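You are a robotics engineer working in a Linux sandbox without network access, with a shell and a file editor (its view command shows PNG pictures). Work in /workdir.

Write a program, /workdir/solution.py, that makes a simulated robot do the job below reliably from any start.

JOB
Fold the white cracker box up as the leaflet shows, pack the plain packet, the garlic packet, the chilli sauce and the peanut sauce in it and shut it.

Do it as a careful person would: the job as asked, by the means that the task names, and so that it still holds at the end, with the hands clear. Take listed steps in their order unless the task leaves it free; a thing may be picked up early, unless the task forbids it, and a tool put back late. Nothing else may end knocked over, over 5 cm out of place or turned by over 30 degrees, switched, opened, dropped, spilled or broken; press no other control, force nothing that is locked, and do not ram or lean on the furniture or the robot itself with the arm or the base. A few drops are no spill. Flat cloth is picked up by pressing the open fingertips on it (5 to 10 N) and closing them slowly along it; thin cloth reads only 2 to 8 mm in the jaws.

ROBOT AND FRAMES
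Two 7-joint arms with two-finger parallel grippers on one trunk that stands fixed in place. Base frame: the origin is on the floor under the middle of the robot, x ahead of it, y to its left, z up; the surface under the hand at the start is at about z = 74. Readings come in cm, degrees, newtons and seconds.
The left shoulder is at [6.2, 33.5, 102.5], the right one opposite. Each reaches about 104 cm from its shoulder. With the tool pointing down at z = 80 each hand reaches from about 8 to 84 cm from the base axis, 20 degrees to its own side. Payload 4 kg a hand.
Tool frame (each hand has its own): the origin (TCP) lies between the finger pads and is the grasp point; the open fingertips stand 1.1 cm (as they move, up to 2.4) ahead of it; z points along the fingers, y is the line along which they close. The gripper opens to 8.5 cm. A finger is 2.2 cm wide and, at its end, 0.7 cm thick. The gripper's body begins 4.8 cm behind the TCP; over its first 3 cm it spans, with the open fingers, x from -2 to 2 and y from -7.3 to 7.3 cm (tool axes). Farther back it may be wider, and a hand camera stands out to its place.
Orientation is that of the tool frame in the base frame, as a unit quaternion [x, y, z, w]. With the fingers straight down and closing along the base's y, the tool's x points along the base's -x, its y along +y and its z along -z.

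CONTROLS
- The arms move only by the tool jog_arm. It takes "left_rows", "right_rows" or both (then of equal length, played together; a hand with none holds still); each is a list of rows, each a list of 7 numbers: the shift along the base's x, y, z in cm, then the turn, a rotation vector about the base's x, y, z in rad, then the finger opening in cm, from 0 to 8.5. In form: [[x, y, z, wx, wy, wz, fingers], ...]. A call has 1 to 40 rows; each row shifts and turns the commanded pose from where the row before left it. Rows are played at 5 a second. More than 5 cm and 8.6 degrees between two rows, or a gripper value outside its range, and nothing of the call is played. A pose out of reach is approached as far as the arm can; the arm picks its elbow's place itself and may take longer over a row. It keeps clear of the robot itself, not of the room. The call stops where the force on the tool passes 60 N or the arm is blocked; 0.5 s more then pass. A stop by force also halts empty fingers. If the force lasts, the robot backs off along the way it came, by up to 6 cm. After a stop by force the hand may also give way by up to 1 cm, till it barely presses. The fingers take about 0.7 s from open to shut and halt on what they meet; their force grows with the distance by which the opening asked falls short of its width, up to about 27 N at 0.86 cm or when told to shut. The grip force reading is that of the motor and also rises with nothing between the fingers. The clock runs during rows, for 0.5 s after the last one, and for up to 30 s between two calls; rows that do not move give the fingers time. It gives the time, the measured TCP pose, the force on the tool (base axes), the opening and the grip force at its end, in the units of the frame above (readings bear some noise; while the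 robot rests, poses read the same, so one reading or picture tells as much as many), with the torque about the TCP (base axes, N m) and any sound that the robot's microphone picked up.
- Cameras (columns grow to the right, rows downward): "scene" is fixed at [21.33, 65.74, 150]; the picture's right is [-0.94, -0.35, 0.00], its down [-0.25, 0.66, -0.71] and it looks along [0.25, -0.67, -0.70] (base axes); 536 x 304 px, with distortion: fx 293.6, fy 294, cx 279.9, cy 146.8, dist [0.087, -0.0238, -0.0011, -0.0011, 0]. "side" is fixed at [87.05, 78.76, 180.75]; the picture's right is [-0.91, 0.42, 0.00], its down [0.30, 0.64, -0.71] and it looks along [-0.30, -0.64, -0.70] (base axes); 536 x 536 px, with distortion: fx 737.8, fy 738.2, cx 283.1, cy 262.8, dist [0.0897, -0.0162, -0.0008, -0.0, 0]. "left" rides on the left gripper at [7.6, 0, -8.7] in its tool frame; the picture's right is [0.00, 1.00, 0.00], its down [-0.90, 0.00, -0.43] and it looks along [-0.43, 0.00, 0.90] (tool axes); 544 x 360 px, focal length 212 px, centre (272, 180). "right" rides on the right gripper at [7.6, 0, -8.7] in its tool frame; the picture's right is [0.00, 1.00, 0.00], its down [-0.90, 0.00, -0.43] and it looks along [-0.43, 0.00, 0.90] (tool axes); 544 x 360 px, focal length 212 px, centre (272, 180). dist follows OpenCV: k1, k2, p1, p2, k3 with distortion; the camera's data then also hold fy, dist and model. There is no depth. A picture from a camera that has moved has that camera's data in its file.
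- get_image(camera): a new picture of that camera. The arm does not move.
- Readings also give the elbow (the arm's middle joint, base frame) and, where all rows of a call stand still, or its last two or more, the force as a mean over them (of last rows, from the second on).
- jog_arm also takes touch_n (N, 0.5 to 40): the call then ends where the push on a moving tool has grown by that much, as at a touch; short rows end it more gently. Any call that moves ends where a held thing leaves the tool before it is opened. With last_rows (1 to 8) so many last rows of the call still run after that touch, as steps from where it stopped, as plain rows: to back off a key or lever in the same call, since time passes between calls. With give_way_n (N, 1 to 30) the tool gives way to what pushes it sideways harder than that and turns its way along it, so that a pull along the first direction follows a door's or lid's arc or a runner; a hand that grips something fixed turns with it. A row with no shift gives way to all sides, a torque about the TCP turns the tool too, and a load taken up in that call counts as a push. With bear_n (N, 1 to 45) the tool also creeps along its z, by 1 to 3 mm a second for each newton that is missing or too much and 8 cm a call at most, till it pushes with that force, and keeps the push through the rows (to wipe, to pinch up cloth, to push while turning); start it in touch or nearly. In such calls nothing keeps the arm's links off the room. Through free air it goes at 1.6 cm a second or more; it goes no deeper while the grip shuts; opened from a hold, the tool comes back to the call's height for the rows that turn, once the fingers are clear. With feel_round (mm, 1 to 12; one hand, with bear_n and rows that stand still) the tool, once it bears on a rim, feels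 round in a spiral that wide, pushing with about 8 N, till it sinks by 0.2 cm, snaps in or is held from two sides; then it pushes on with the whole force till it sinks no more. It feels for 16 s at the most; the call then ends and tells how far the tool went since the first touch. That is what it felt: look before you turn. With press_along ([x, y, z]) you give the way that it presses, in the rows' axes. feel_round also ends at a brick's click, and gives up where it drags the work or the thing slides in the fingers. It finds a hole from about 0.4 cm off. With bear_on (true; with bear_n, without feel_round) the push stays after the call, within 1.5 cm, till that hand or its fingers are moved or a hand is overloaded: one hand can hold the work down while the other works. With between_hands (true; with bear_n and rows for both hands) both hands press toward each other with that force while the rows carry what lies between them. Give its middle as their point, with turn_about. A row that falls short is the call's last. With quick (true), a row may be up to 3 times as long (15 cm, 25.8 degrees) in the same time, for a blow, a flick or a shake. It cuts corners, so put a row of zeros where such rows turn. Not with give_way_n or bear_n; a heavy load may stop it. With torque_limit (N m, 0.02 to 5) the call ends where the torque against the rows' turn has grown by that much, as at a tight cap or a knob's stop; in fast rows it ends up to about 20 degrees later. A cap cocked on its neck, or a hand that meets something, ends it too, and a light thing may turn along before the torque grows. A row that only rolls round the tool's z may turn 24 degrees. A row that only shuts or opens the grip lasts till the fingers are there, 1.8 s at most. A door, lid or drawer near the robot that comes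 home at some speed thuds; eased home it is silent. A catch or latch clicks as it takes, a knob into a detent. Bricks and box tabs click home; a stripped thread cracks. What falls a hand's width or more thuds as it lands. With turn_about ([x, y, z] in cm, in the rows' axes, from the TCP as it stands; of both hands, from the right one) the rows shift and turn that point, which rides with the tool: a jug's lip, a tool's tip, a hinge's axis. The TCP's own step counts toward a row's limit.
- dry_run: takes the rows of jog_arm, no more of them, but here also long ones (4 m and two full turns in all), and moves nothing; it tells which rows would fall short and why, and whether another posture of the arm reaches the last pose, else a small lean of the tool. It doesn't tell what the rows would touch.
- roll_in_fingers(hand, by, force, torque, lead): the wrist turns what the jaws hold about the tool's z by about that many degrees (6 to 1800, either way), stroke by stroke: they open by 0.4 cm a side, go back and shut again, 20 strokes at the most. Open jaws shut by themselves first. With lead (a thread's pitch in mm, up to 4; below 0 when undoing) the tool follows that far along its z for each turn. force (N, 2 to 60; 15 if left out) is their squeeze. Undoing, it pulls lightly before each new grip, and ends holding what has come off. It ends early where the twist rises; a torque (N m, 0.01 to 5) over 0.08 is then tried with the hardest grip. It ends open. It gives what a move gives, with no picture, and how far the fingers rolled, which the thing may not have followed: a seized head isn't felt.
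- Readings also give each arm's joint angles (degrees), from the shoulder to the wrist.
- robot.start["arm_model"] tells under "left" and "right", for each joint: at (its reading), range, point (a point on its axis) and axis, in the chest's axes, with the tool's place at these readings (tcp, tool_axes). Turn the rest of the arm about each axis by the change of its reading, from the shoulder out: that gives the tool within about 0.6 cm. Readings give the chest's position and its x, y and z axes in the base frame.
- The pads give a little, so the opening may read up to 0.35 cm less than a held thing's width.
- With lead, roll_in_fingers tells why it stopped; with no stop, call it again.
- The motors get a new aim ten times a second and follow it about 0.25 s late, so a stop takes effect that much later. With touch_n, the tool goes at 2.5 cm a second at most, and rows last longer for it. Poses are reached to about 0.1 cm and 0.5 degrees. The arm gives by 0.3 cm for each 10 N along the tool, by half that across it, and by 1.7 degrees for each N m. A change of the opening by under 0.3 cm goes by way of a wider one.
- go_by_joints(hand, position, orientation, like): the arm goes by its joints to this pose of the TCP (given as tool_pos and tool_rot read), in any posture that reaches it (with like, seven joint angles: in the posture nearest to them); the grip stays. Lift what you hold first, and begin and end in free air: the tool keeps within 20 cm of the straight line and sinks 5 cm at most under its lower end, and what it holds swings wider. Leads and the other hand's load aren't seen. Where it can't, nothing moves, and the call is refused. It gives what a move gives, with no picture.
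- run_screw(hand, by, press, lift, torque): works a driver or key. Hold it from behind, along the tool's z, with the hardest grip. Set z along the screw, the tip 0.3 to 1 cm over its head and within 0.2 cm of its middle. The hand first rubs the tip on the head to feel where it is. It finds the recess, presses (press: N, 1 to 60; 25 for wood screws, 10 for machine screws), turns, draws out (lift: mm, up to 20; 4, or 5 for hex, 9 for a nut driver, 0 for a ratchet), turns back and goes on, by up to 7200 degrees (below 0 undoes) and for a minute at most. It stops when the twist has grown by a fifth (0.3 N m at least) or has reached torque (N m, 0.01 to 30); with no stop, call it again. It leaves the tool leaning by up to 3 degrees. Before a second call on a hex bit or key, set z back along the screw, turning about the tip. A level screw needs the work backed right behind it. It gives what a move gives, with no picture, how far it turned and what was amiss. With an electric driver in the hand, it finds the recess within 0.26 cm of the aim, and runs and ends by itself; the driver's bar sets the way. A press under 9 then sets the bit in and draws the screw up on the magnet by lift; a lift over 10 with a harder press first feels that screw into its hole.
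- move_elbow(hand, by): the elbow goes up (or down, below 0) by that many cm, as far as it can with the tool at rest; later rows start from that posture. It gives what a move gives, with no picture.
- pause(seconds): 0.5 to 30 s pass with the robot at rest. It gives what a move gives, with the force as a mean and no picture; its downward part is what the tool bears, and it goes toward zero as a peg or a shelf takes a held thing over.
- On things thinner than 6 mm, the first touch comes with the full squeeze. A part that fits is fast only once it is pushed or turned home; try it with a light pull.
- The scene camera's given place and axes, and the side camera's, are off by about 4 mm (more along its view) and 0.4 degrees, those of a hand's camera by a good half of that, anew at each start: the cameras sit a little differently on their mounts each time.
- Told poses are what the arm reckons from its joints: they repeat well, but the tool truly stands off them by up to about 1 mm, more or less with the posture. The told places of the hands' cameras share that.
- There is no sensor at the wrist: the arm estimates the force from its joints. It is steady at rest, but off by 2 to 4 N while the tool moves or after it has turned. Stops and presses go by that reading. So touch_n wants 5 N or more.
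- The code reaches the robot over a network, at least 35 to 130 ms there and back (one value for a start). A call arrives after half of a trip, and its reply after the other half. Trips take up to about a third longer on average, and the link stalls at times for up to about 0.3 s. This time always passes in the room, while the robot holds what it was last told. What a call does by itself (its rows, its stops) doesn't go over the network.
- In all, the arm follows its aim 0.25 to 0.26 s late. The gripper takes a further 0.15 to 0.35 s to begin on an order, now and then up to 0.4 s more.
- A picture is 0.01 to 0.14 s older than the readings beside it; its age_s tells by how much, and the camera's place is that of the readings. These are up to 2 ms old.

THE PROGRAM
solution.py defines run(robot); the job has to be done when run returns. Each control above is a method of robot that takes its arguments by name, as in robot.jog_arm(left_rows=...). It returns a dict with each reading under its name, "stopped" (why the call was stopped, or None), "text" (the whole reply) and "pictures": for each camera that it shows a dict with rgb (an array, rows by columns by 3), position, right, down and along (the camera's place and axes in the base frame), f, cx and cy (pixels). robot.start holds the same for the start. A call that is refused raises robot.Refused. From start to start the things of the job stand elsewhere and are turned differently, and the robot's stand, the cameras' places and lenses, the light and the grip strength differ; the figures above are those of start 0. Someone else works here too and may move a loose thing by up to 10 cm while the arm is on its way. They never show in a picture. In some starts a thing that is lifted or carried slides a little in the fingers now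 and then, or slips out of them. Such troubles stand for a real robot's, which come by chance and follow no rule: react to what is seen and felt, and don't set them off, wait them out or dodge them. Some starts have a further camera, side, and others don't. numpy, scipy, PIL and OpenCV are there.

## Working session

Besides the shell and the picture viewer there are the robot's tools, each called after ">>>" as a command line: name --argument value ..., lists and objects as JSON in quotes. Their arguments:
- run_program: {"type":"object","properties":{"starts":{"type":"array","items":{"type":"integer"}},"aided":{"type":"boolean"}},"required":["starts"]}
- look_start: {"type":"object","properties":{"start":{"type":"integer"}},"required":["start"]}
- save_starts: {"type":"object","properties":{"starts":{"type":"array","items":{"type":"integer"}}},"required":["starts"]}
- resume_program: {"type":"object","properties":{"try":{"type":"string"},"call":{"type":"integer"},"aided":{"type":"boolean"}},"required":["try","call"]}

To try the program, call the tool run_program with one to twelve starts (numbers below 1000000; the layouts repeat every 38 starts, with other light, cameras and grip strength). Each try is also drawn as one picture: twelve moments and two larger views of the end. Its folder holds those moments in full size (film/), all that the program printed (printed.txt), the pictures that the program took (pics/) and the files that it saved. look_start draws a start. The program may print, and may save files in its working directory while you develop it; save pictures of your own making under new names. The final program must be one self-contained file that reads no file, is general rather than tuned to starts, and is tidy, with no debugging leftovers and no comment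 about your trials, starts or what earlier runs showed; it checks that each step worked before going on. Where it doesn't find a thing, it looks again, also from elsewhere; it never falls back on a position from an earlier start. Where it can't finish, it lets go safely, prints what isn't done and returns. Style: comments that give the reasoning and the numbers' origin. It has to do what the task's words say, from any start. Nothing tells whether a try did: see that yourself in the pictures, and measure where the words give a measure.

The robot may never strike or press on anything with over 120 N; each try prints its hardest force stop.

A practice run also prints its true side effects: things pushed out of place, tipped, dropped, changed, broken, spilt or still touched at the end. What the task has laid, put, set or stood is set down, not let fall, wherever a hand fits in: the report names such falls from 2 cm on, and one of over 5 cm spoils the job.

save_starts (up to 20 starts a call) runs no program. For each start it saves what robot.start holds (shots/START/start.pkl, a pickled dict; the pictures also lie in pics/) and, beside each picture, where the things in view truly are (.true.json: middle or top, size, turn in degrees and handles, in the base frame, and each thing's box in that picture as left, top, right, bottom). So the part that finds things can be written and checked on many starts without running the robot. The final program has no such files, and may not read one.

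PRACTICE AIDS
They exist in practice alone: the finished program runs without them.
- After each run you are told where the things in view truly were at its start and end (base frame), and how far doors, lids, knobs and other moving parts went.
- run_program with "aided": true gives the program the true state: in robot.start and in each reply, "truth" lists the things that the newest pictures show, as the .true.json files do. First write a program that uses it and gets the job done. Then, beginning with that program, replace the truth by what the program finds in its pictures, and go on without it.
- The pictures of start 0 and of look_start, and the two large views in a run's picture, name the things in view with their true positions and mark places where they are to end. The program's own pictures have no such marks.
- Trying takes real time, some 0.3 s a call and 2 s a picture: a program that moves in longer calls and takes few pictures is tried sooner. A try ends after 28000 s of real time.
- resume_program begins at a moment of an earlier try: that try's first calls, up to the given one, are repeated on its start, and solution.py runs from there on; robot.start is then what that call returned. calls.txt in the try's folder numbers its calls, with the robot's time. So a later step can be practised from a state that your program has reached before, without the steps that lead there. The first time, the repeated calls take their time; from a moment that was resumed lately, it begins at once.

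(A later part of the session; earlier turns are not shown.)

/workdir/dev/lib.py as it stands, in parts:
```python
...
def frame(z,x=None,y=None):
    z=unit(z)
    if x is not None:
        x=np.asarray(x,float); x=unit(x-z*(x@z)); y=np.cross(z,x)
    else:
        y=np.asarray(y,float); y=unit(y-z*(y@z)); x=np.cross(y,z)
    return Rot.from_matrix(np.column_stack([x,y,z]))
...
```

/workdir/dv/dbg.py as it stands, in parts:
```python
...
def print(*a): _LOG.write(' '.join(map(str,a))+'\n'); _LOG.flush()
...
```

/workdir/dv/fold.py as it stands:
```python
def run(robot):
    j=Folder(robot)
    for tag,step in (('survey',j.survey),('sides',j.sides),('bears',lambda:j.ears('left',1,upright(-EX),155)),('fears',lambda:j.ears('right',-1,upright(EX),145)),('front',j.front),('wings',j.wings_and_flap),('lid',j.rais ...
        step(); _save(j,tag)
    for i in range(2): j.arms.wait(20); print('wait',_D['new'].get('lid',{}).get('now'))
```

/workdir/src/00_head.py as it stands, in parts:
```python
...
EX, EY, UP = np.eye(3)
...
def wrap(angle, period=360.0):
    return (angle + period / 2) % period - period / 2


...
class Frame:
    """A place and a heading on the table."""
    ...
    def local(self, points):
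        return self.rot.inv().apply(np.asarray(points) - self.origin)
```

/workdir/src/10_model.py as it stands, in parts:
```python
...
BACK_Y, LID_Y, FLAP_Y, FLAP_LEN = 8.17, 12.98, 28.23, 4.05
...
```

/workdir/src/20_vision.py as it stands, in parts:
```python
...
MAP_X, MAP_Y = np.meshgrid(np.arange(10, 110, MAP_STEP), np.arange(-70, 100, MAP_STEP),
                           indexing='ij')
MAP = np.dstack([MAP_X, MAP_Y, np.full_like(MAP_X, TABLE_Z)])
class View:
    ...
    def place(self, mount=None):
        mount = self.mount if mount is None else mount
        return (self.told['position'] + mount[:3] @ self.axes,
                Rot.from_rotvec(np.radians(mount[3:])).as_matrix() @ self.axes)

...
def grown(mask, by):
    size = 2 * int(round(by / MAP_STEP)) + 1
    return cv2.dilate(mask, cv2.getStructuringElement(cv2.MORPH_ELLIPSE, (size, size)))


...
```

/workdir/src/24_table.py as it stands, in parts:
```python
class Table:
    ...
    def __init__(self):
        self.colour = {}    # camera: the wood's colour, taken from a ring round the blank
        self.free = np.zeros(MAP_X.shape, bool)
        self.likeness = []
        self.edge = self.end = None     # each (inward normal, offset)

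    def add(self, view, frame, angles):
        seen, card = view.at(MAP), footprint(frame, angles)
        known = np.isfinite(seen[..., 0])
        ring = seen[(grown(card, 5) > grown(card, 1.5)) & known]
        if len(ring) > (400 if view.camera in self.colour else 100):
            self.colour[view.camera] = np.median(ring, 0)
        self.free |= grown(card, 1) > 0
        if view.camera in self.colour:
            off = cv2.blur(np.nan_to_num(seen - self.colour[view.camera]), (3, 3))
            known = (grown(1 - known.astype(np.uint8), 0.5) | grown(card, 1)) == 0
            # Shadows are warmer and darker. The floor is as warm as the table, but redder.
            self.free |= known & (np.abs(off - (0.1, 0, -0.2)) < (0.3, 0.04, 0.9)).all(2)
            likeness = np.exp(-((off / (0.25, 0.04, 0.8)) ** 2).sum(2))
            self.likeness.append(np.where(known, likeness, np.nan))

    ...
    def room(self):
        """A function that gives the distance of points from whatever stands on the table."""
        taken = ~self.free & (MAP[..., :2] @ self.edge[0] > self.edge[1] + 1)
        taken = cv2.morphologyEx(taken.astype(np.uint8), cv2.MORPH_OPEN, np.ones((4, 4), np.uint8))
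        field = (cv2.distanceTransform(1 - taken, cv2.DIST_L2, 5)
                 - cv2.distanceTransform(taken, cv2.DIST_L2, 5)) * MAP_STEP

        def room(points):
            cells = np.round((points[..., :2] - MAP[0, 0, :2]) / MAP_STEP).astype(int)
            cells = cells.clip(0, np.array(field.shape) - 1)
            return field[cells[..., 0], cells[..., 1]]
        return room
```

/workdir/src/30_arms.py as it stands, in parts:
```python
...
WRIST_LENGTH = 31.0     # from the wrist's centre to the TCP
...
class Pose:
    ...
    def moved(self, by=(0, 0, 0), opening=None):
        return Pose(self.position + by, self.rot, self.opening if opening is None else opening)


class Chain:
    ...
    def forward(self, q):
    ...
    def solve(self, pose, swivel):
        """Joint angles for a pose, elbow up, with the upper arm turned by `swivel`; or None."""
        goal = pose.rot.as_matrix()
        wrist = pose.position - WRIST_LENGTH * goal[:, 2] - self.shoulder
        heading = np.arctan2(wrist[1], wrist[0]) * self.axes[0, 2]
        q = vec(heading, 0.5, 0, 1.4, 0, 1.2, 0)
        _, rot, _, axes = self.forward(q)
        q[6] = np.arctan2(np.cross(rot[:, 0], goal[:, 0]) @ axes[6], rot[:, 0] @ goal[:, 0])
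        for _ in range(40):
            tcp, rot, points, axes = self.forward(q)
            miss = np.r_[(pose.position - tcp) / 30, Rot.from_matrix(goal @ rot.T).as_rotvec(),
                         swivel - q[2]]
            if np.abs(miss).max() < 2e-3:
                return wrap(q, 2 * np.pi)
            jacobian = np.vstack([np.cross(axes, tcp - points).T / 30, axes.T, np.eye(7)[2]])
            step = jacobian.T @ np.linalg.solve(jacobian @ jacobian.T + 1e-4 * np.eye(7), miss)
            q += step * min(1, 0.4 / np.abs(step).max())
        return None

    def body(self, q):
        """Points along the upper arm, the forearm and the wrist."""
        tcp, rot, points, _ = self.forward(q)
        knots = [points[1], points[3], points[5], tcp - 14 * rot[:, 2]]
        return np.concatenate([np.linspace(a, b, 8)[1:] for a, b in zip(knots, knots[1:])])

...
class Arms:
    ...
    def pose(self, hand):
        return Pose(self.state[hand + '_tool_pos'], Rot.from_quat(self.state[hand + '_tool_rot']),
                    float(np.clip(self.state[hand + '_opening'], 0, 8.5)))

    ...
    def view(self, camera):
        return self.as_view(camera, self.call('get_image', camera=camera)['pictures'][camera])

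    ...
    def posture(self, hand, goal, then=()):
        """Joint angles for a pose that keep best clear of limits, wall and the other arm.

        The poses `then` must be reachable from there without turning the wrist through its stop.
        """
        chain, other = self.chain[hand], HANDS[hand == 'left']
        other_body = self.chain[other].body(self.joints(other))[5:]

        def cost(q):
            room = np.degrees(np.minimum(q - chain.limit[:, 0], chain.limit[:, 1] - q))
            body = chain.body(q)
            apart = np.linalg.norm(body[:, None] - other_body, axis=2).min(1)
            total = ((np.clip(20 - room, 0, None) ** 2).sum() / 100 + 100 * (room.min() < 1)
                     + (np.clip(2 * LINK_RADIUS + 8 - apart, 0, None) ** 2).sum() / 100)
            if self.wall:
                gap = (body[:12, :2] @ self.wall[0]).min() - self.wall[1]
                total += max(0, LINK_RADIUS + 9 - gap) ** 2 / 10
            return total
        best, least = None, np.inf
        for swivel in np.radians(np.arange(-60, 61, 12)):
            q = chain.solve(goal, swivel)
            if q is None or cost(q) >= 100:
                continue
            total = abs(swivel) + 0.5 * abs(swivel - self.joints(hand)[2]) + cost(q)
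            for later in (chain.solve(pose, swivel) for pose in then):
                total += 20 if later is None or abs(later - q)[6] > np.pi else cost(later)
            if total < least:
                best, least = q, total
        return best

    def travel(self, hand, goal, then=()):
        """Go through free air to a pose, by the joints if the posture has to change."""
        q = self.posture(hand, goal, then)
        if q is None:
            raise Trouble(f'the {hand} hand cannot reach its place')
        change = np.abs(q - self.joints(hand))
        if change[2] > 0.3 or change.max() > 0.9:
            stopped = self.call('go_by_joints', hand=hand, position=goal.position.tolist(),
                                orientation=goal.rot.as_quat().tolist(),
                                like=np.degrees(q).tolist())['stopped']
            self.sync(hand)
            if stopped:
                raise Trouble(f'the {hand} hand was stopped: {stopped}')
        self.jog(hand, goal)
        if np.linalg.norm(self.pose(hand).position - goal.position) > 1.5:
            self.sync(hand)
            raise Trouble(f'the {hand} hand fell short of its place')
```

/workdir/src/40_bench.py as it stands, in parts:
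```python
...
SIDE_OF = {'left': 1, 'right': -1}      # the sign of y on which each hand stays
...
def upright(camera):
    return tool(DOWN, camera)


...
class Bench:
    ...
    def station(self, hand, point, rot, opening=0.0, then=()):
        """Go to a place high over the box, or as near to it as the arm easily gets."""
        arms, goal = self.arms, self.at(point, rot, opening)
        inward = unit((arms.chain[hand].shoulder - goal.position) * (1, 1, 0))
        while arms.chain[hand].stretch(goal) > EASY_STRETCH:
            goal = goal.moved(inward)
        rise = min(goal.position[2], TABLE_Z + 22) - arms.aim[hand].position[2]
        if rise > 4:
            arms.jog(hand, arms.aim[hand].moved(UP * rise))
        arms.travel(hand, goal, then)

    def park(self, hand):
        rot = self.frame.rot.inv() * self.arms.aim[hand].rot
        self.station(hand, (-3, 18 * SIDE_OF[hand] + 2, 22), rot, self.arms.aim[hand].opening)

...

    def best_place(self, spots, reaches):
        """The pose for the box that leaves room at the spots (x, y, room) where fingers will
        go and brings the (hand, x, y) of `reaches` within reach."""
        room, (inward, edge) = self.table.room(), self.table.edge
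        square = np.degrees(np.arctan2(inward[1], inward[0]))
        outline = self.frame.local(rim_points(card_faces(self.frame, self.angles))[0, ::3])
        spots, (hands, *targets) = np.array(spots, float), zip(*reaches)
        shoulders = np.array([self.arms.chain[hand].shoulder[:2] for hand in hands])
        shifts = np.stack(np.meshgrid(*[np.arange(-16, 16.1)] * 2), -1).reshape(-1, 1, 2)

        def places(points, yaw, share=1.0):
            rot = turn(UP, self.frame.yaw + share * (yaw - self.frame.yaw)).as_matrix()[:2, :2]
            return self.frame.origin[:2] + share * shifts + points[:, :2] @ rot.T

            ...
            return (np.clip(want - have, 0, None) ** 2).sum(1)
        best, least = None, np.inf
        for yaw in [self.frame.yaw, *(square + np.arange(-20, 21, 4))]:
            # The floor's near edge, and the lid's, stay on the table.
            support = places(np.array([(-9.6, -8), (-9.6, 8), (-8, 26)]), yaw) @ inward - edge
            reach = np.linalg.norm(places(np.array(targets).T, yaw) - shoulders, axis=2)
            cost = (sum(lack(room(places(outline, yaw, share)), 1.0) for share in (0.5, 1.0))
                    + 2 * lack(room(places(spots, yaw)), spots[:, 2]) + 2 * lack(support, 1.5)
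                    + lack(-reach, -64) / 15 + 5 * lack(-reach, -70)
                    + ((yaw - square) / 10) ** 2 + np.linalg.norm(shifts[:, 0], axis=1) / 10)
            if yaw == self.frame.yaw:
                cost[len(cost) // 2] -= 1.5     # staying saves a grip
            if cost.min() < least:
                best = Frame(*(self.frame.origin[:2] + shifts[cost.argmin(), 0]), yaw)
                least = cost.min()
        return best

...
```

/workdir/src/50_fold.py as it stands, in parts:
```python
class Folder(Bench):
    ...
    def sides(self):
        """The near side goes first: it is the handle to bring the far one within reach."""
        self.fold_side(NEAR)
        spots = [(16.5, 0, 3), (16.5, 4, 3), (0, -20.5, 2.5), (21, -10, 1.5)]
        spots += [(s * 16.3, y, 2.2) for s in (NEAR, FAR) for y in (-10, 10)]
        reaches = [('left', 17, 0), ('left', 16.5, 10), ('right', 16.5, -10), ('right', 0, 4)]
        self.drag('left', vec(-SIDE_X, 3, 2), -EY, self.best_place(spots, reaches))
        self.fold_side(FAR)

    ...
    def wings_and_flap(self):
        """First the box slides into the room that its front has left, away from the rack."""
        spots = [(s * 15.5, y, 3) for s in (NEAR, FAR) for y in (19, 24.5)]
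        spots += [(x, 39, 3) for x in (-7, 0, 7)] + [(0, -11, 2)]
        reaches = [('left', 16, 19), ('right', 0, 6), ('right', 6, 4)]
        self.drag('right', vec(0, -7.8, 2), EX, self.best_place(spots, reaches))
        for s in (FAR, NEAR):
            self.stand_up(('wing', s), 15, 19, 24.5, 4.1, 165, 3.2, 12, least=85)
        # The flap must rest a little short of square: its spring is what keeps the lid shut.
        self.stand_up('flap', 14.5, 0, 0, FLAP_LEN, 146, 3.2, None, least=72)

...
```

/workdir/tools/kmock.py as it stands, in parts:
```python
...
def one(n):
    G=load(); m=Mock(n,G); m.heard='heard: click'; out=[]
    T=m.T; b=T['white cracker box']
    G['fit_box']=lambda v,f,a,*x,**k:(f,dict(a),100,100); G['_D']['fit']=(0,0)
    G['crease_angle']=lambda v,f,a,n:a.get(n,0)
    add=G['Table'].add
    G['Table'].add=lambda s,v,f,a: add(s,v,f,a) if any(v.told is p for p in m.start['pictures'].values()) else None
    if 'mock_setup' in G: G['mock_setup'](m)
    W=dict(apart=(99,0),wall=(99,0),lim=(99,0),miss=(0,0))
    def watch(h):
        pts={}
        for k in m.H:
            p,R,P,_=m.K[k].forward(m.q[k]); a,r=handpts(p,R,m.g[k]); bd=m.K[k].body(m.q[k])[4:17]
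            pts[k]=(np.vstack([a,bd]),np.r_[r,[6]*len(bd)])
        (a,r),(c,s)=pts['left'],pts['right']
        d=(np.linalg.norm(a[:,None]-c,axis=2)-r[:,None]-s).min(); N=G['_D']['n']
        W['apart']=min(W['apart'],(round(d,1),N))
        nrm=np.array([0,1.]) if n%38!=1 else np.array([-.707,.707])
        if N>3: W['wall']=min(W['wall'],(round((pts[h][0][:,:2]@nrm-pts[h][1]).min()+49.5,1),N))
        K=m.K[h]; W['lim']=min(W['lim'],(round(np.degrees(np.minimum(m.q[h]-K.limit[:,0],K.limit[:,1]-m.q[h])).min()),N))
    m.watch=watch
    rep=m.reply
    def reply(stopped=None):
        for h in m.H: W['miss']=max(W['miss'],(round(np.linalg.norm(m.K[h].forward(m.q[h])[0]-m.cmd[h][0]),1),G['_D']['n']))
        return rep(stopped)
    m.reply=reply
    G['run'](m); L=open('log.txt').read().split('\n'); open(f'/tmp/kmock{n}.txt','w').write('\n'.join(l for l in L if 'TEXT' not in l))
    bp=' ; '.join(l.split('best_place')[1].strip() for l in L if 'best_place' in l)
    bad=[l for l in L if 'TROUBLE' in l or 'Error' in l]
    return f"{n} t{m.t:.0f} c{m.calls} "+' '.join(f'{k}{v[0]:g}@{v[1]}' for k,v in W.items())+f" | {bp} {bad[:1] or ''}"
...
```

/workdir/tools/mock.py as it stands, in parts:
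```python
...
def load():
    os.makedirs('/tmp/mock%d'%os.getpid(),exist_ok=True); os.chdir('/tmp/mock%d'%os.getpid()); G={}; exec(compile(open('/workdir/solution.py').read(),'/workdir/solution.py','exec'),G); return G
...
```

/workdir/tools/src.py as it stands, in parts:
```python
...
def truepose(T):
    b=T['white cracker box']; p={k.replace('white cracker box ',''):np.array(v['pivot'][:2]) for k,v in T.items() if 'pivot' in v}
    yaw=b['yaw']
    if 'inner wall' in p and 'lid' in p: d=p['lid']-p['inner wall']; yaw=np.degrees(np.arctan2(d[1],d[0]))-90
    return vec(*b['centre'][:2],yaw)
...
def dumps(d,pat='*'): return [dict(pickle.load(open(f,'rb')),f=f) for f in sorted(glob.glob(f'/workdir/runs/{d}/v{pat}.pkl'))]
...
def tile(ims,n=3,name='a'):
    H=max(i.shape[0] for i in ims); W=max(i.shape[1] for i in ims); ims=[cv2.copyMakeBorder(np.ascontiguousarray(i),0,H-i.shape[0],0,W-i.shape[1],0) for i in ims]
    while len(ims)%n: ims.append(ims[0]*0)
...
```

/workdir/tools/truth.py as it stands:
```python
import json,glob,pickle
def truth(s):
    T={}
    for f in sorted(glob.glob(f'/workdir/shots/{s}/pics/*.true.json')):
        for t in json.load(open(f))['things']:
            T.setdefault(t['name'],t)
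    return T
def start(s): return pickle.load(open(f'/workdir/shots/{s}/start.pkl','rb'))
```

```bash
cd /workdir && sed -n 1,200p /tmp/kmock0.txt | awk '{printf "%s | ", $0}' | cut -c1-2500; export OMP_NUM_THREADS=1 OPENBLAS_NUM_THREADS=1; echo; time python3 tools/kmock.py
```

```text
19 survey t=27 42.0,2.0,9.0  edge 28.8 end -49.2  | == survey call 19 | 22 look r  0/0   | 24 pin r(0.0,-2.0,0.6) F(8,0,42)  | 25 look l  0/0   | 30 lift_edge   | 34 fold_over   | 37 look l  0/0 LS~94  | 37 best_place 42,2,9 -> 42,2,9  | 41 pin r(-0.0,-2.0,0.6) F(-8,-0,42)  | 42 look l  0/0   | 47 lift_edge   | 51 fold_over   | 54 look l  0/0 RS~94  | 54 sides DONE t=88  | == sides call 54 | 60 look r  0/0   | 62 pin r(-0.0,-3.0,0.6) F(0,0,43)  | 63 look l  0/0   | 66 fold_ear   | 69 fold_ear   | 72 look l  0/0 LBE~88 RBE~88  | 72 ears DONE t=122  | == bears call 72 | 80 look l  0/0   | 82 pin l(-0.0,3.0,0.6) F(-0,8,42)  | 83 look r  0/0   | 86 fold_ear   | 89 fold_ear   | 92 look r  0/0 LFE~83 RFE~83  | 92 ears DONE t=164  | == fears call 92 | 99 lift_edge   | 102 raise_front   | 106 look r  0/0 FW~43  | 116 roll_front   | 119 seat_front   | 120 front DONE t=214  | == front call 120 | 120 best_place 42,2,9 -> 42,2,9  | 127 look r  0/0   | 129 pin r(-0.0,15.0,0.6) F(-8,-0,42)  | 130 look l  0/0   | 135 lift_edge   | 139 fold_over   | 142 look l  0/0 RW~97  | 147 pin r(0.0,15.0,0.6) F(8,0,42)  | 148 look l  0/0   | 153 lift_edge   | 157 fold_over   | 160 look l  0/0 LW~97  | 165 pin r(-0.0,14.5,0.6) F(0,-8,42)  | 166 look l  0/0   | 171 lift_edge   | 175 fold_over   | 178 look l  0/0 FL~86  | 178 wings_and_flap DONE t=319  | == wings call 178 | 184 look r  0/0   | 186 pin r(3.0,-7.0,5.8) F(0,0,30)  | 187 look l  0/0   | 201 look l  0/0 BW~40  | 201 raise_lid DONE t=353  | == lid call 201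 | 205 look r  0/0   | 207 pin r(-0.0,-8.2,5.1) F(0,0,25)  | 221 look r  0/0 LID~92  | 221 shut DONE t=387  | == shut call 221 | wait None | wait None | 

0 t427 c193 apart2.8@31 wall6.6@107 lim0@148 miss4.4@188 | 42,2,9 -> 42,2,9 ; 42,2,9 -> 42,2,9 
1 t75 c32 apart18.9@24 wall-0.4@11 lim0@24 miss83.6@37 | 53,47,48 -> 37,31,25 ; (spots, reaches)) ['41 sides TROUBLE the right hand cannot reach its place']
2 t448 c205 apart2.8@33 wall9.9@72 lim11@82 miss0@237 | 59,6,-6 -> 51,6,0 ; 51,6,0 -> 51,6,0 
3 t460 c212 apart2.8@33 wall8.1@41 lim0@2 miss0@246 | 61,2,-3 -> 51,5,0 ; 51,5,0 -> 52,2,0 
4 t446 c201 apart2.8@30 wall3.1@119 lim3@164 miss0@233 | 49,-4,9 -> 44,-1,-1 ; 44,-1,-1 -> 44,-1,-1 
5 t449 c205 apart2.8@32 wall5.8@123 lim5@168 miss0@237 | 49,0,-6 -> 46,2,-1 ; 46,2,-1 -> 46,2,-1 
6 t448 c203 apart2.8@31 wall3.2@121 lim3@166 miss0@235 | 47,-3,21 -> 44,-1,0 ; 44,-1,0 -> 44,-1,0 
7 t429 c192 apart2.8@30 wall1.4@105 lim7@150 miss0@221 | 45,-4,0 -> 45,-4,0 ; 45,-4,0 -> 45,-4,0 
8 t446 c203 apart2.8@31 wall8.5@122 lim0@2 miss0@235 | 48,5,18 -> 47,5,0 ; 47,5,0 -> 47,5,0 
9 t446 c203 apart2.8@32 wall5.2@122 lim0@1 miss0@235 | 47,-5,-6 -> 46,1,0 ; 46,1,0 -> 46,1,0 
10 t464 c213 apart2.8@32 wall-1.9@40 lim7@178 miss0@247 | 54,-14,-12 -> 46,1,0 ; 46,1,0 -> 46,-3,0 
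11 t446 c204 apart2.8@33 wall5.9@123 lim0@2 miss0@236 | 51,-1,-12 -> 46,2,0 ; 46,2,0 -> 46,2,0 
12 t490 c213 apart2.8@33 wall1.7@41 lim13@0 miss0@247 | 59,-14,-27 -> 50,2,0 ; 50,2,0 -> 51,-1,0 
13 t447 c203 apart2.8@32 wall4.7@40 lim0@1 miss0@235 | 52,-7,-9 -> 46,1,0 ; 46,1,0 -> 46,1,0 
14 t450 c204 apart2.8@30 wall4.7@38 lim0@1 miss0@236 | 60,-6,3 -> 51,4,0 ; 51,4,0 -> 51,4,0 
15 t449 c203 apart-0.6@5 wall-0.6@38 lim5@167 miss0@235 | 53,-13,24 -> 46,1,0 ; 46,1,0 -> 46,1,0 
16 t462 c211 apart2.8@31 wall5.9@39 lim10@80 miss0@245 | 60,-3,6 -> 54,7,-4 ; 54,7,-4 -> 56,-2,4 
17 t447 c203 apart2.8@31 wall6.7@39 lim12@9 miss0@235 | 62,-1,6 -> 51,5,0 ; 51,5,0 -> 51,5,0 
18 t431 c195 apart2.8@33 wall-0.2@109 lim10@154 miss0@224 | 44,-4,-9 -> 44,-4,-9 ; 44,-4,-9 -> 44,-4,-9 
19 t450 c206 apart-2.5@207 wall3.1@11 lim13@83 miss0@238 | 53,-5,-15 -> 51,4,0 ; 51,4,0 -> 51,4,0 
20 t427 c191 apart2.8@30 wall0.4@105 lim11@1 miss0@220 | 46,-5,-3 -> 46,-5,-3 ; 46,-5,-3 -> 46,-5,-3 
21 t447 c203 apart2.8@30 wall8.1@121 lim2@165 miss0@235 | 45,3,27 -> 45,5,0 ; 45,5,0 -> 45,5,0 
22 t473 c212 apart2.8@33 wall10.2@72 lim0@2 miss0@246 | 58,7,-9 -> 51,7,0 ; 51,7,0 -> 51,4,0 
23 t437 c200 apart2.8@33 wall7.8@109 lim0@2 miss0@231 | 44,5,-3 -> 44,5,-3 ; 44,5,-3 -> 46,2,0 
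24 t448 c204 apart2.8@32 wall8.4@123 lim0@1 miss0@236 | 53,3,6 -> 47,5,0 ; 47,5,0 -> 47,5,0 
25 t458 c212 apart2.8@33 wall6.7@41 lim11@165 miss0@246 | 54,-6,-15 -> 51,4,0 ; 51,4,0 -> 52,3,-4 
26 t447 c204 apart2.8@33 wall3.7@41 lim5@168 miss0@236 | 50,-8,-9 -> 46,1,0 ; 46,1,0 -> 46,1,0 
27 t443 c201 apart2.8@30 wall5.9@120 lim5@165 miss0@233 | 50,-1,6 -> 46,2,0 ; 46,2,0 -> 46,2,0 
28 t455 c207 apart2.8@33 wall-0.5@122 lim1@167 miss0@239 | 47,-9,-24 -> 41,-5,0 ; 41,-5,0 -> 41,-5,0 
29 t447 c203 apart2.8@31 wall6.9@39 lim6@166 miss0@235 | 58,-1,6 -> 47,4,0 ; 47,4,0 -> 47,4,0 
30 t448 c203 apart2.8@31 wall3.3@120 lim0@165 miss0.1@165 | 45,0,3 -> 41,0,0 ; 41,0,0 -> 41,0,0 
31 t445 c201 apart2.8@30 wall2.9@119 lim1@164 miss0@233 | 44,-4,9 -> 43,-1,0 ; 43,-1,0 -> 43,-1,0 
32 t455 c207 apart2.8@33 wall1.3@124 lim3@169 miss0@239 | 53,-10,-15 -> 43,-3,-1 ; 43,-3,-1 -> 43,-3,-1 
33 t460 c211 apart2.8@32 wall6.6@40 lim0@1 miss0@245 | 64,-1,-3 -> 51,5,0 ; 51,5,0 -> 52,2,0 
34 t460 c212 apart-2.4@215 wall-1.1@11 lim13@82 miss0@246 | 64,2,-3 -> 51,6,-3 ; 51,6,-3 -> 51,3,-1 
35 t449 c203 apart2.8@30 wall2.9@38 lim4@167 miss0@235 | 53,-9,21 -> 46,1,1 ; 46,1,1 -> 46,1,1 
36 t475 c212 apart2.8@33 wall7.7@124 lim3@178 miss0@246 | 57,-2,-15 -> 47,4,0 ; 47,4,0 -> 47,3,4 
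37 t449 c203 apart2.8@30 wall3.2@121 lim0@1 miss0@235 | 50,-4,9 -> 44,-1,0 ; 44,-1,0 -> 44,-1,0 
real	1m6.575s
user	2m2.670s
sys	0m3.294s
```

```bash
cd /workdir && cat > tools/t6.py <<'E'
from src import *
ims=[]
for d in ('041_start0','041_start21','041_start33'):
    R=dumps(d); f=Frame(*truepose(truth(int(d.split('start')[1]))))
    ims.append(R[0]['pic']['rgb']); 
for d in ('041_start0','041_start21','041_start33'):
    R=dumps(d); ims.append(R[1]['pic']['rgb'])
tile(ims,3)
E
python3 tools/t6.py; grep -n -E "^(9[0-9]|1[0-2][0-9]) " /tmp/kmock20.txt | cut -c1-60
```

```text
30:90 look r  0/0 LFE~83 RFE~83 
31:90 ears DONE t=163 
33:97 lift_edge  
34:100 raise_front  
35:104 look r  0/0 FW~43 
36:114 roll_front  
37:117 seat_front  
38:118 front DONE t=213 
40:118 best_place 46,-5,-3 -> 46,-5,-3 
41:125 look r  0/0  
42:127 pin r(-0.0,15.0,0.6) F(-8,0,42) 
43:128 look l  0/0  
```

View /workdir/view/a.png

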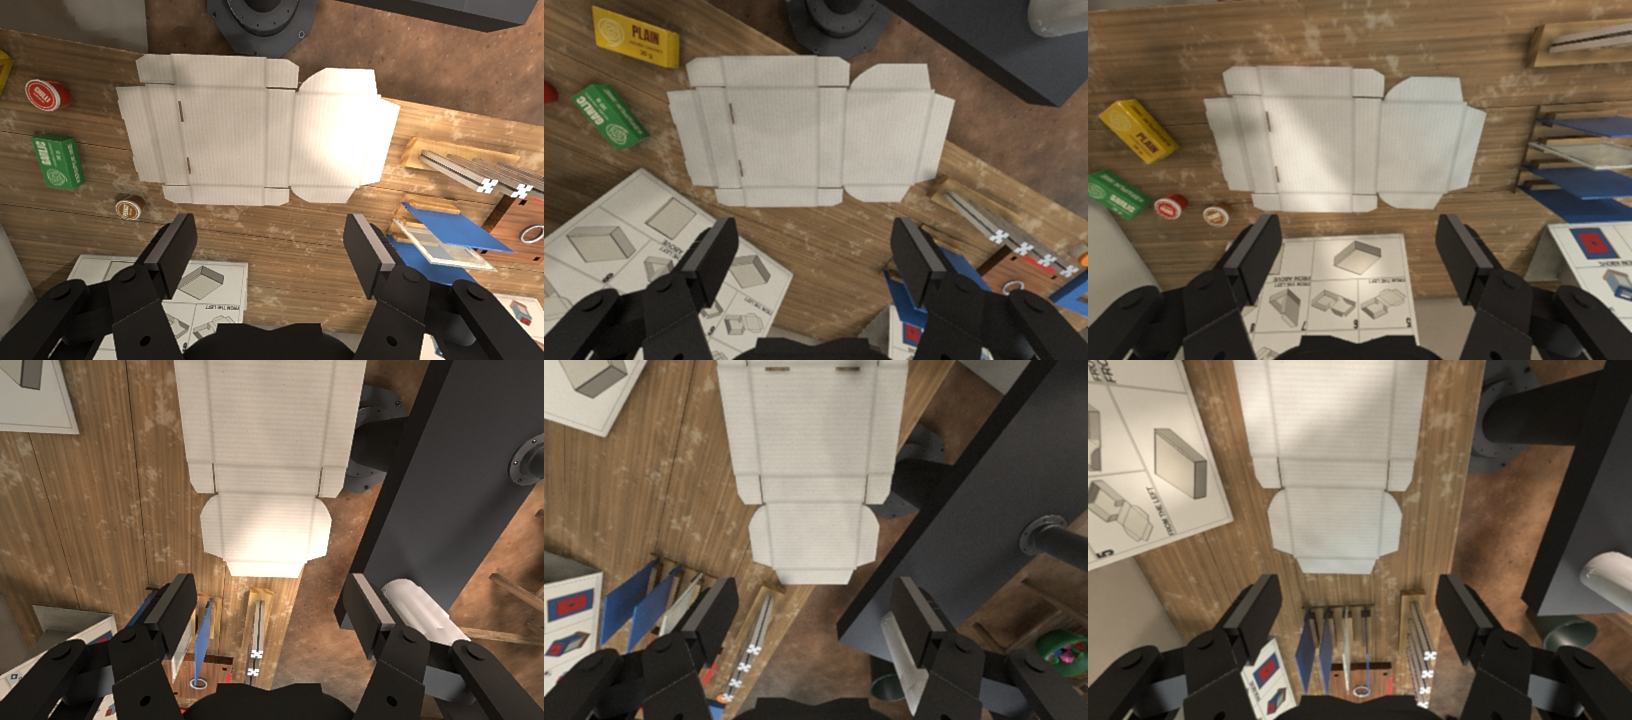

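```bash
cd /workdir && python3 - <<'E'
s=open('src/24_table.py').read()
s=s.replace('''        self.free = np.zeros(MAP_X.shape, bool)
''','''        self.free, self.card, self.clutter = np.zeros((3, *MAP_X.shape), bool)
''')
s=s.replace('''        self.free |= grown(card, 1) > 0
''','''        self.card = grown(card, 1) > 0
''')
s=s.replace('''            self.free |= known & (np.abs(off - (0.1, 0, -0.2)) < (0.3, 0.04, 0.9)).all(2)
''','''            wood = (np.abs(off - (0.1, 0, -0.2)) < (0.3, 0.04, 0.9)).all(2)
            self.free |= known & wood
            # Beyond the lid stand racks of thin posts, between which every cell shows wood in
            # some view. There one view from close above is enough to count a cell as taken.
            if view.camera == 'left' and abs(frame.local(view.place()[0])[1] - 10) < 12:
                self.clutter |= known & ~wood & (frame.local(MAP)[..., 1] > FLAP_Y)
''')
a=s.index("        taken = ~self.free"); b=s.index("        field =")
s=s[:a]+'''        top = MAP[..., :2] @ self.edge[0] > self.edge[1] + 1.5

        def without_specks(mask, size):
            return cv2.morphologyEx(mask.astype(np.uint8), cv2.MORPH_OPEN, np.ones((size, size)))
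        # The racks' wooden feet reach about 3 beyond their posts.
        taken = without_specks(top & ~self.free, 4) | grown(without_specks(top & self.clutter, 2), 3)
        taken[self.card] = 0
'''+s[b:]
open('src/24_table.py','w').write(s)

s=open('src/00_head.py').read()
s=s.replace('''        return self.rot.inv().apply(np.asarray(points) - self.origin)''','''        return (np.asarray(points) - self.origin) @ self.rot.as_matrix()''')
open('src/00_head.py','w').write(s)

s=open('src/30_arms.py').read()
a=s.index("        for _ in range(40):"); b=s.index("    def body(")
s=s[:a]+'''        q = self.approach(q, pose, swivel)
        return None if q is None else wrap(q, 2 * np.pi)

    def approach(self, q, pose, swivel=None):
        """Go to a pose by the least joint motion, as the robot does with rows; or None."""
        goal, count = pose.rot.as_matrix(), 6 if swivel is None else 7
        for _ in range(40):
            tcp, rot, points, axes = self.forward(q)
            miss = np.r_[(pose.position - tcp) / 30, Rot.from_matrix(goal @ rot.T).as_rotvec(),
                         (swivel or 0.0) - q[2]][:count]
            if np.abs(miss).max() < 2e-3:
                return q
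            jacobian = np.vstack([np.cross(axes, tcp - points).T / 30, axes.T, np.eye(7)[2]])[:count]
            step = jacobian.T @ np.linalg.solve(jacobian @ jacobian.T + 1e-4 * np.eye(count), miss)
            q = q + step * min(1, 0.3 / np.abs(step).max())
        return None

'''+s[b:]
s=s.replace('''            for later in (chain.solve(pose, swivel) for pose in then):
                total += 20 if later is None or abs(later - q)[6] > np.pi else cost(later)
''','''            for later in (chain.approach(q, pose) for pose in then):
                total += 20 if later is None else cost(later)
''')
s=s.replace('''        The poses `then` must be reachable from there without turning the wrist through its stop.''','''        The poses `then`, to which rows will lead on from there, count as well.''')
s=s.replace("gap = (body[:12, :2] @ self.wall[0]).min()","gap = (body[:, :2] @ self.wall[0]).min()")
s=s.replace("if change[2] > 0.3 or change.max() > 0.9:","if change[2] > 0.22 or change.max() > 0.9:")
open('src/30_arms.py','w').write(s)

s=open('src/40_bench.py').read()
s=s.replace('''        rise = min(''','''        if arms.wall:
            wrist = goal.position - goal.rot.apply(UP) * WRIST_LENGTH
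            lack = max(0, 19 - (wrist[:2] @ arms.wall[0] - arms.wall[1]))
            goal = goal.moved(np.r_[arms.wall[0], 0] * lack)
        rise = min(''')
s=s.replace('''        rot = self.frame.rot.inv() * self.arms.aim[hand].rot
        self.station(hand, (-3, 18 * SIDE_OF[hand] + 2, 22), rot, self.arms.aim[hand].opening)''','''        rot = upright((self.frame.rot.inv() * self.arms.aim[hand].rot).apply(EX))
        self.station(hand, (-3, 18 * SIDE_OF[hand] + 2, 22), rot, self.arms.aim[hand].opening)''')
s=s.replace('''                    + lack(-reach, -64) / 15 + 5 * lack(-reach, -70)
''','''                    + lack(-reach, -64) / 15 + 5 * lack(-reach, -70)
                    + lack(places(np.zeros((1, 2)), yaw) @ leftward - end, from_wall) / 10
''')
s=s.replace("def best_place(self, spots, reaches):","def best_place(self, spots, reaches, from_wall):")
s=s.replace("room, (inward, edge) = self.table.room(), self.table.edge","room, (inward, edge), (leftward, end) = self.table.room(), self.table.edge, self.table.end")
open('src/40_bench.py','w').write(s)
s=open('src/50_fold.py').read()
s=s.replace("-EY, self.best_place(spots, reaches))","-EY, self.best_place(spots, reaches, 51))").replace("EX, self.best_place(spots, reaches))","EX, self.best_place(spots, reaches, 42))")
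open('src/50_fold.py','w').write(s)
s=open('tools/kmock.py').read()
s=s.replace("    if 'mock_setup'","""    fb=G['Table'].find_borders
    def find(s,f):
        fb(s,f); left=s.end[0]; s.end=(left,-49.5 if s.end[1]>-52 else -54.5); s.clutter=G['MAP'][...,:2]@left>s.end[1]+90; W['end']=(s.end[1],0)
    G['Table'].find_borders=find
    if 'mock_setup'""").replace("+49.5,1),N))","-W['end'][0],1),N))").replace("if N>3: W['wall']","if N>3: W['wall']").replace("        K=m.K[h]; W['lim']=min(","        K=m.K[h]\n        if N>8: W['lim']=min(")
open('tools/kmock.py','w').write(s)
E
./build fold.py; export OMP_NUM_THREADS=1 OPENBLAS_NUM_THREADS=1; time python3 tools/kmock.py 0 4 7 10 15 18 19 20 28 30 32 34 | sed 's/ end-[0-9.]*@0//'
```

```text
0 t462 c210 apart-5.8@219 wall4.1@120 lim0@211 miss0@244 | 42,2,9 -> 39,0,0 ; 39,0,0 -> 41,-11,8 
4 t460 c208 apart2.8@30 wall4@119 lim3@95 miss0@242 | 49,-4,9 -> 40,-5,-1 ; 40,-5,-1 -> 39,-14,-1 
7 t462 c210 apart-5.4@219 wall4.7@119 lim0@173 miss0.8@209 | 45,-4,0 -> 41,1,4 ; 41,1,4 -> 42,-4,8 
10 t462 c212 apart2.8@32 wall6.7@122 lim12@98 miss0@246 | 54,-14,-12 -> 46,-4,0 ; 46,-4,0 -> 46,-13,0 
15 t462 c209 apart-0.6@5 wall7.9@119 lim8@210 miss0@243 | 53,-13,24 -> 45,-1,-4 ; 45,-1,-4 -> 50,-9,12 
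18 t465 c213 apart2.8@33 wall7.1@123 lim0@177 miss0@247 | 44,-4,-9 -> 41,4,4 ; 41,4,4 -> 41,-4,0 
19 t465 c214 apart2.8@33 wall8.3@124 lim13@82 miss0@248 | 53,-5,-15 -> 50,4,0 ; 50,4,0 -> 52,-5,0 
20 t459 c209 apart2.3@46 wall5.1@119 lim4@95 miss0@243 | 46,-5,-3 -> 42,-6,4 ; 42,-6,4 -> 41,-13,0 
28 t466 c215 apart2.8@33 wall4.9@124 lim10@179 miss0@249 | 47,-9,-24 -> 45,0,4 ; 45,0,4 -> 45,-8,0 
30 t465 c211 apart-5.5@221 wall2.7@203 lim0@174 miss1.5@211 | 45,0,3 -> 41,-2,-4 ; 41,-2,-4 -> 36,-9,0 
32 t464 c212 apart2.8@33 wall4.2@122 lim6@210 miss0@246 | 53,-10,-15 -> 42,1,-1 ; 42,1,-1 -> 44,-7,3 
34 t467 c215 apart2.8@33 wall6.8@124 lim15@90 miss0@249 | 64,2,-3 -> 51,1,3 ; 51,1,3 -> 52,-6,3 
real	0m20.894s
user	0m39.230s
sys	0m0.708s
```

```bash
cd /workdir && sed -i "s/np.minimum(m.q\[h\]-K.limit\[:,0\],K.limit\[:,1\]-m.q\[h\])).min()),N))/np.minimum(m.q[h]-K.limit[:,0],K.limit[:,1]-m.q[h])).min()),f'{N}{h[0]}{np.degrees(m.q[h]).round().astype(int).tolist()}'.replace(' ','')))/; s/lim=(99,0)/lim=(99,'')/" tools/kmock.py; export OMP_NUM_THREADS=1 OPENBLAS_NUM_THREADS=1; python3 tools/kmock.py 0 4 7 18 30 32 | cut -d'|' -f1; python3 -c "
import pickle;S=pickle.load(open('/workdir/shots/0/start.pkl','rb'));print(S['arm_model']['left']['range'])"; grep -E "^(1[67][0-9]|2[0-9][0-9]) " /tmp/kmock7.txt | cut -c1-40
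```

```text
0 t462 c210 apart-5.8@219 wall4.1@120 lim0@211l[46,64,-46,59,-140,-111,175] miss0@244 end-49.5@0 
4 t460 c208 apart2.8@30 wall4@119 lim3@95r[43,28,-3,142,9,10,-56] miss0@242 end-54.5@0 
7 t462 c210 apart-5.4@219 wall4.7@119 lim0@173l[36,29,-3,145,13,6,121] miss0.8@209 end-49.5@0 
18 t465 c213 apart2.8@33 wall7.1@123 lim0@177l[27,29,-5,145,24,7,124] miss0@247 end-49.5@0 
30 t465 c211 apart-5.5@221 wall2.7@203 lim0@174l[45,29,-3,145,13,6,120] miss1.5@211 end-49.5@0 
32 t464 c212 apart2.8@33 wall4.2@122 lim6@210l[44,40,43,139,-88,50,161] miss0@246 end-49.5@0 
[[-175.0, 175.0], [-126.0, 126.0], [-175.0, 175.0], [2.0, 145.0], [-175.0, 175.0], [-117.0, 117.0], [-175.0, 175.0]]
160 fold_over  
163 look l  0/0 RW~97 
167 pin r(0.0,15.0,0.6) F(8,0,42) 
168 look l  0/0  
173 lift_edge  
177 fold_over  
205 look r  0/0  
207 pin r(3.0,-7.0,5.8) F(0,0,30) 
208 look l  0/0  
222 look l  0/0 BW~40 
222 raise_lid DONE t=387 
227 look r  0/0  
229 pin r(-0.0,-8.2,5.1) F(0,0,25) 
243 look r  0/0 LID~92 
243 shut DONE t=422 
```

```bash
cd /workdir && python3 - <<'E'
s=open('src/40_bench.py').read()
s=s.replace("+ lack(-reach, -64) / 15 + 5 * lack(-reach, -70)","+ lack(-reach, -64) / 15 + 5 * lack(-reach, -70)\n                    + lack(reach, 33) / 10 + 5 * lack(reach, 28)")
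s=s.replace("go and brings the (hand, x, y) of `reaches` within reach.","go and has the wrists' places (hand, x, y) neither too far from the shoulder nor too near.")
open('src/40_bench.py','w').write(s)
s=open('src/50_fold.py').read()
s=s.replace("('right', 16.5, -10), ('right', 0, 4)]","('left', -16.5, 10), ('left', 0, 19),\n                   ('right', 16.5, -10), ('right', -16.5, -10), ('right', 0, -27)]")
s=s.replace("reaches = [('left', 16, 19), ('right', 0, 6), ('right', 6, 4)]","reaches = [('left', 16, 19), ('left', -16, 21), ('left', -9, 34), ('right', 6, 4)]")
open('src/50_fold.py','w').write(s)
E
./build fold.py; export OMP_NUM_THREADS=1 OPENBLAS_NUM_THREADS=1; python3 tools/kmock.py 0 4 7 10 15 18 19 20 28 30 32 34 | sed 's/ end-[0-9.]*@0//; s/\[[-0-9,]*\]//'
```

```text
0 t461 c211 apart2.5@212 wall4.1@120 lim8@212l miss0@245 | 42,2,9 -> 39,0,0 ; 39,0,0 -> 48,-12,8 
4 t459 c209 apart2.8@30 wall4.5@119 lim9@95r miss0@243 | 49,-4,9 -> 44,-5,-5 ; 44,-5,-5 -> 42,-14,-5 
7 t460 c209 apart2.8@30 wall4.7@119 lim10@76l miss0@243 | 45,-4,0 -> 41,1,4 ; 41,1,4 -> 47,-4,-4 
10 t462 c212 apart2.8@32 wall6.7@122 lim12@98r miss0@246 | 54,-14,-12 -> 46,-4,0 ; 46,-4,0 -> 46,-13,0 
15 t462 c209 apart-0.6@5 wall7.9@119 lim8@210l miss0@243 | 53,-13,24 -> 45,-1,-4 ; 45,-1,-4 -> 50,-9,12 
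18 t466 c213 apart2.8@33 wall4.7@123 lim10@177l miss0@247 | 44,-4,-9 -> 41,1,4 ; 41,1,4 -> 41,-12,-4 
19 t465 c214 apart2.8@33 wall8.3@124 lim13@161l miss0@248 | 53,-5,-15 -> 50,4,0 ; 50,4,0 -> 52,-5,0 
20 t461 c209 apart2.8@30 wall8.5@119 lim11@173l miss0@243 | 46,-5,-3 -> 42,0,0 ; 42,0,0 -> 41,-13,-4 
28 t465 c214 apart2.8@33 wall4.9@124 lim12@178l miss0@248 | 47,-9,-24 -> 45,0,4 ; 45,0,4 -> 45,-8,-4 
30 t462 c210 apart2.8@31 wall4.6@120 lim9@174l miss0@244 | 45,0,3 -> 41,-2,-4 ; 41,-2,-4 -> 40,-12,-4 
32 t466 c214 apart2.8@33 wall4.5@123 lim14@99r miss0@248 | 53,-10,-15 -> 44,0,3 ; 44,0,3 -> 47,-9,-1 
34 t467 c215 apart2.8@33 wall6.8@124 lim15@90l miss0@249 | 64,2,-3 -> 51,1,3 ; 51,1,3 -> 52,-6,3 
```

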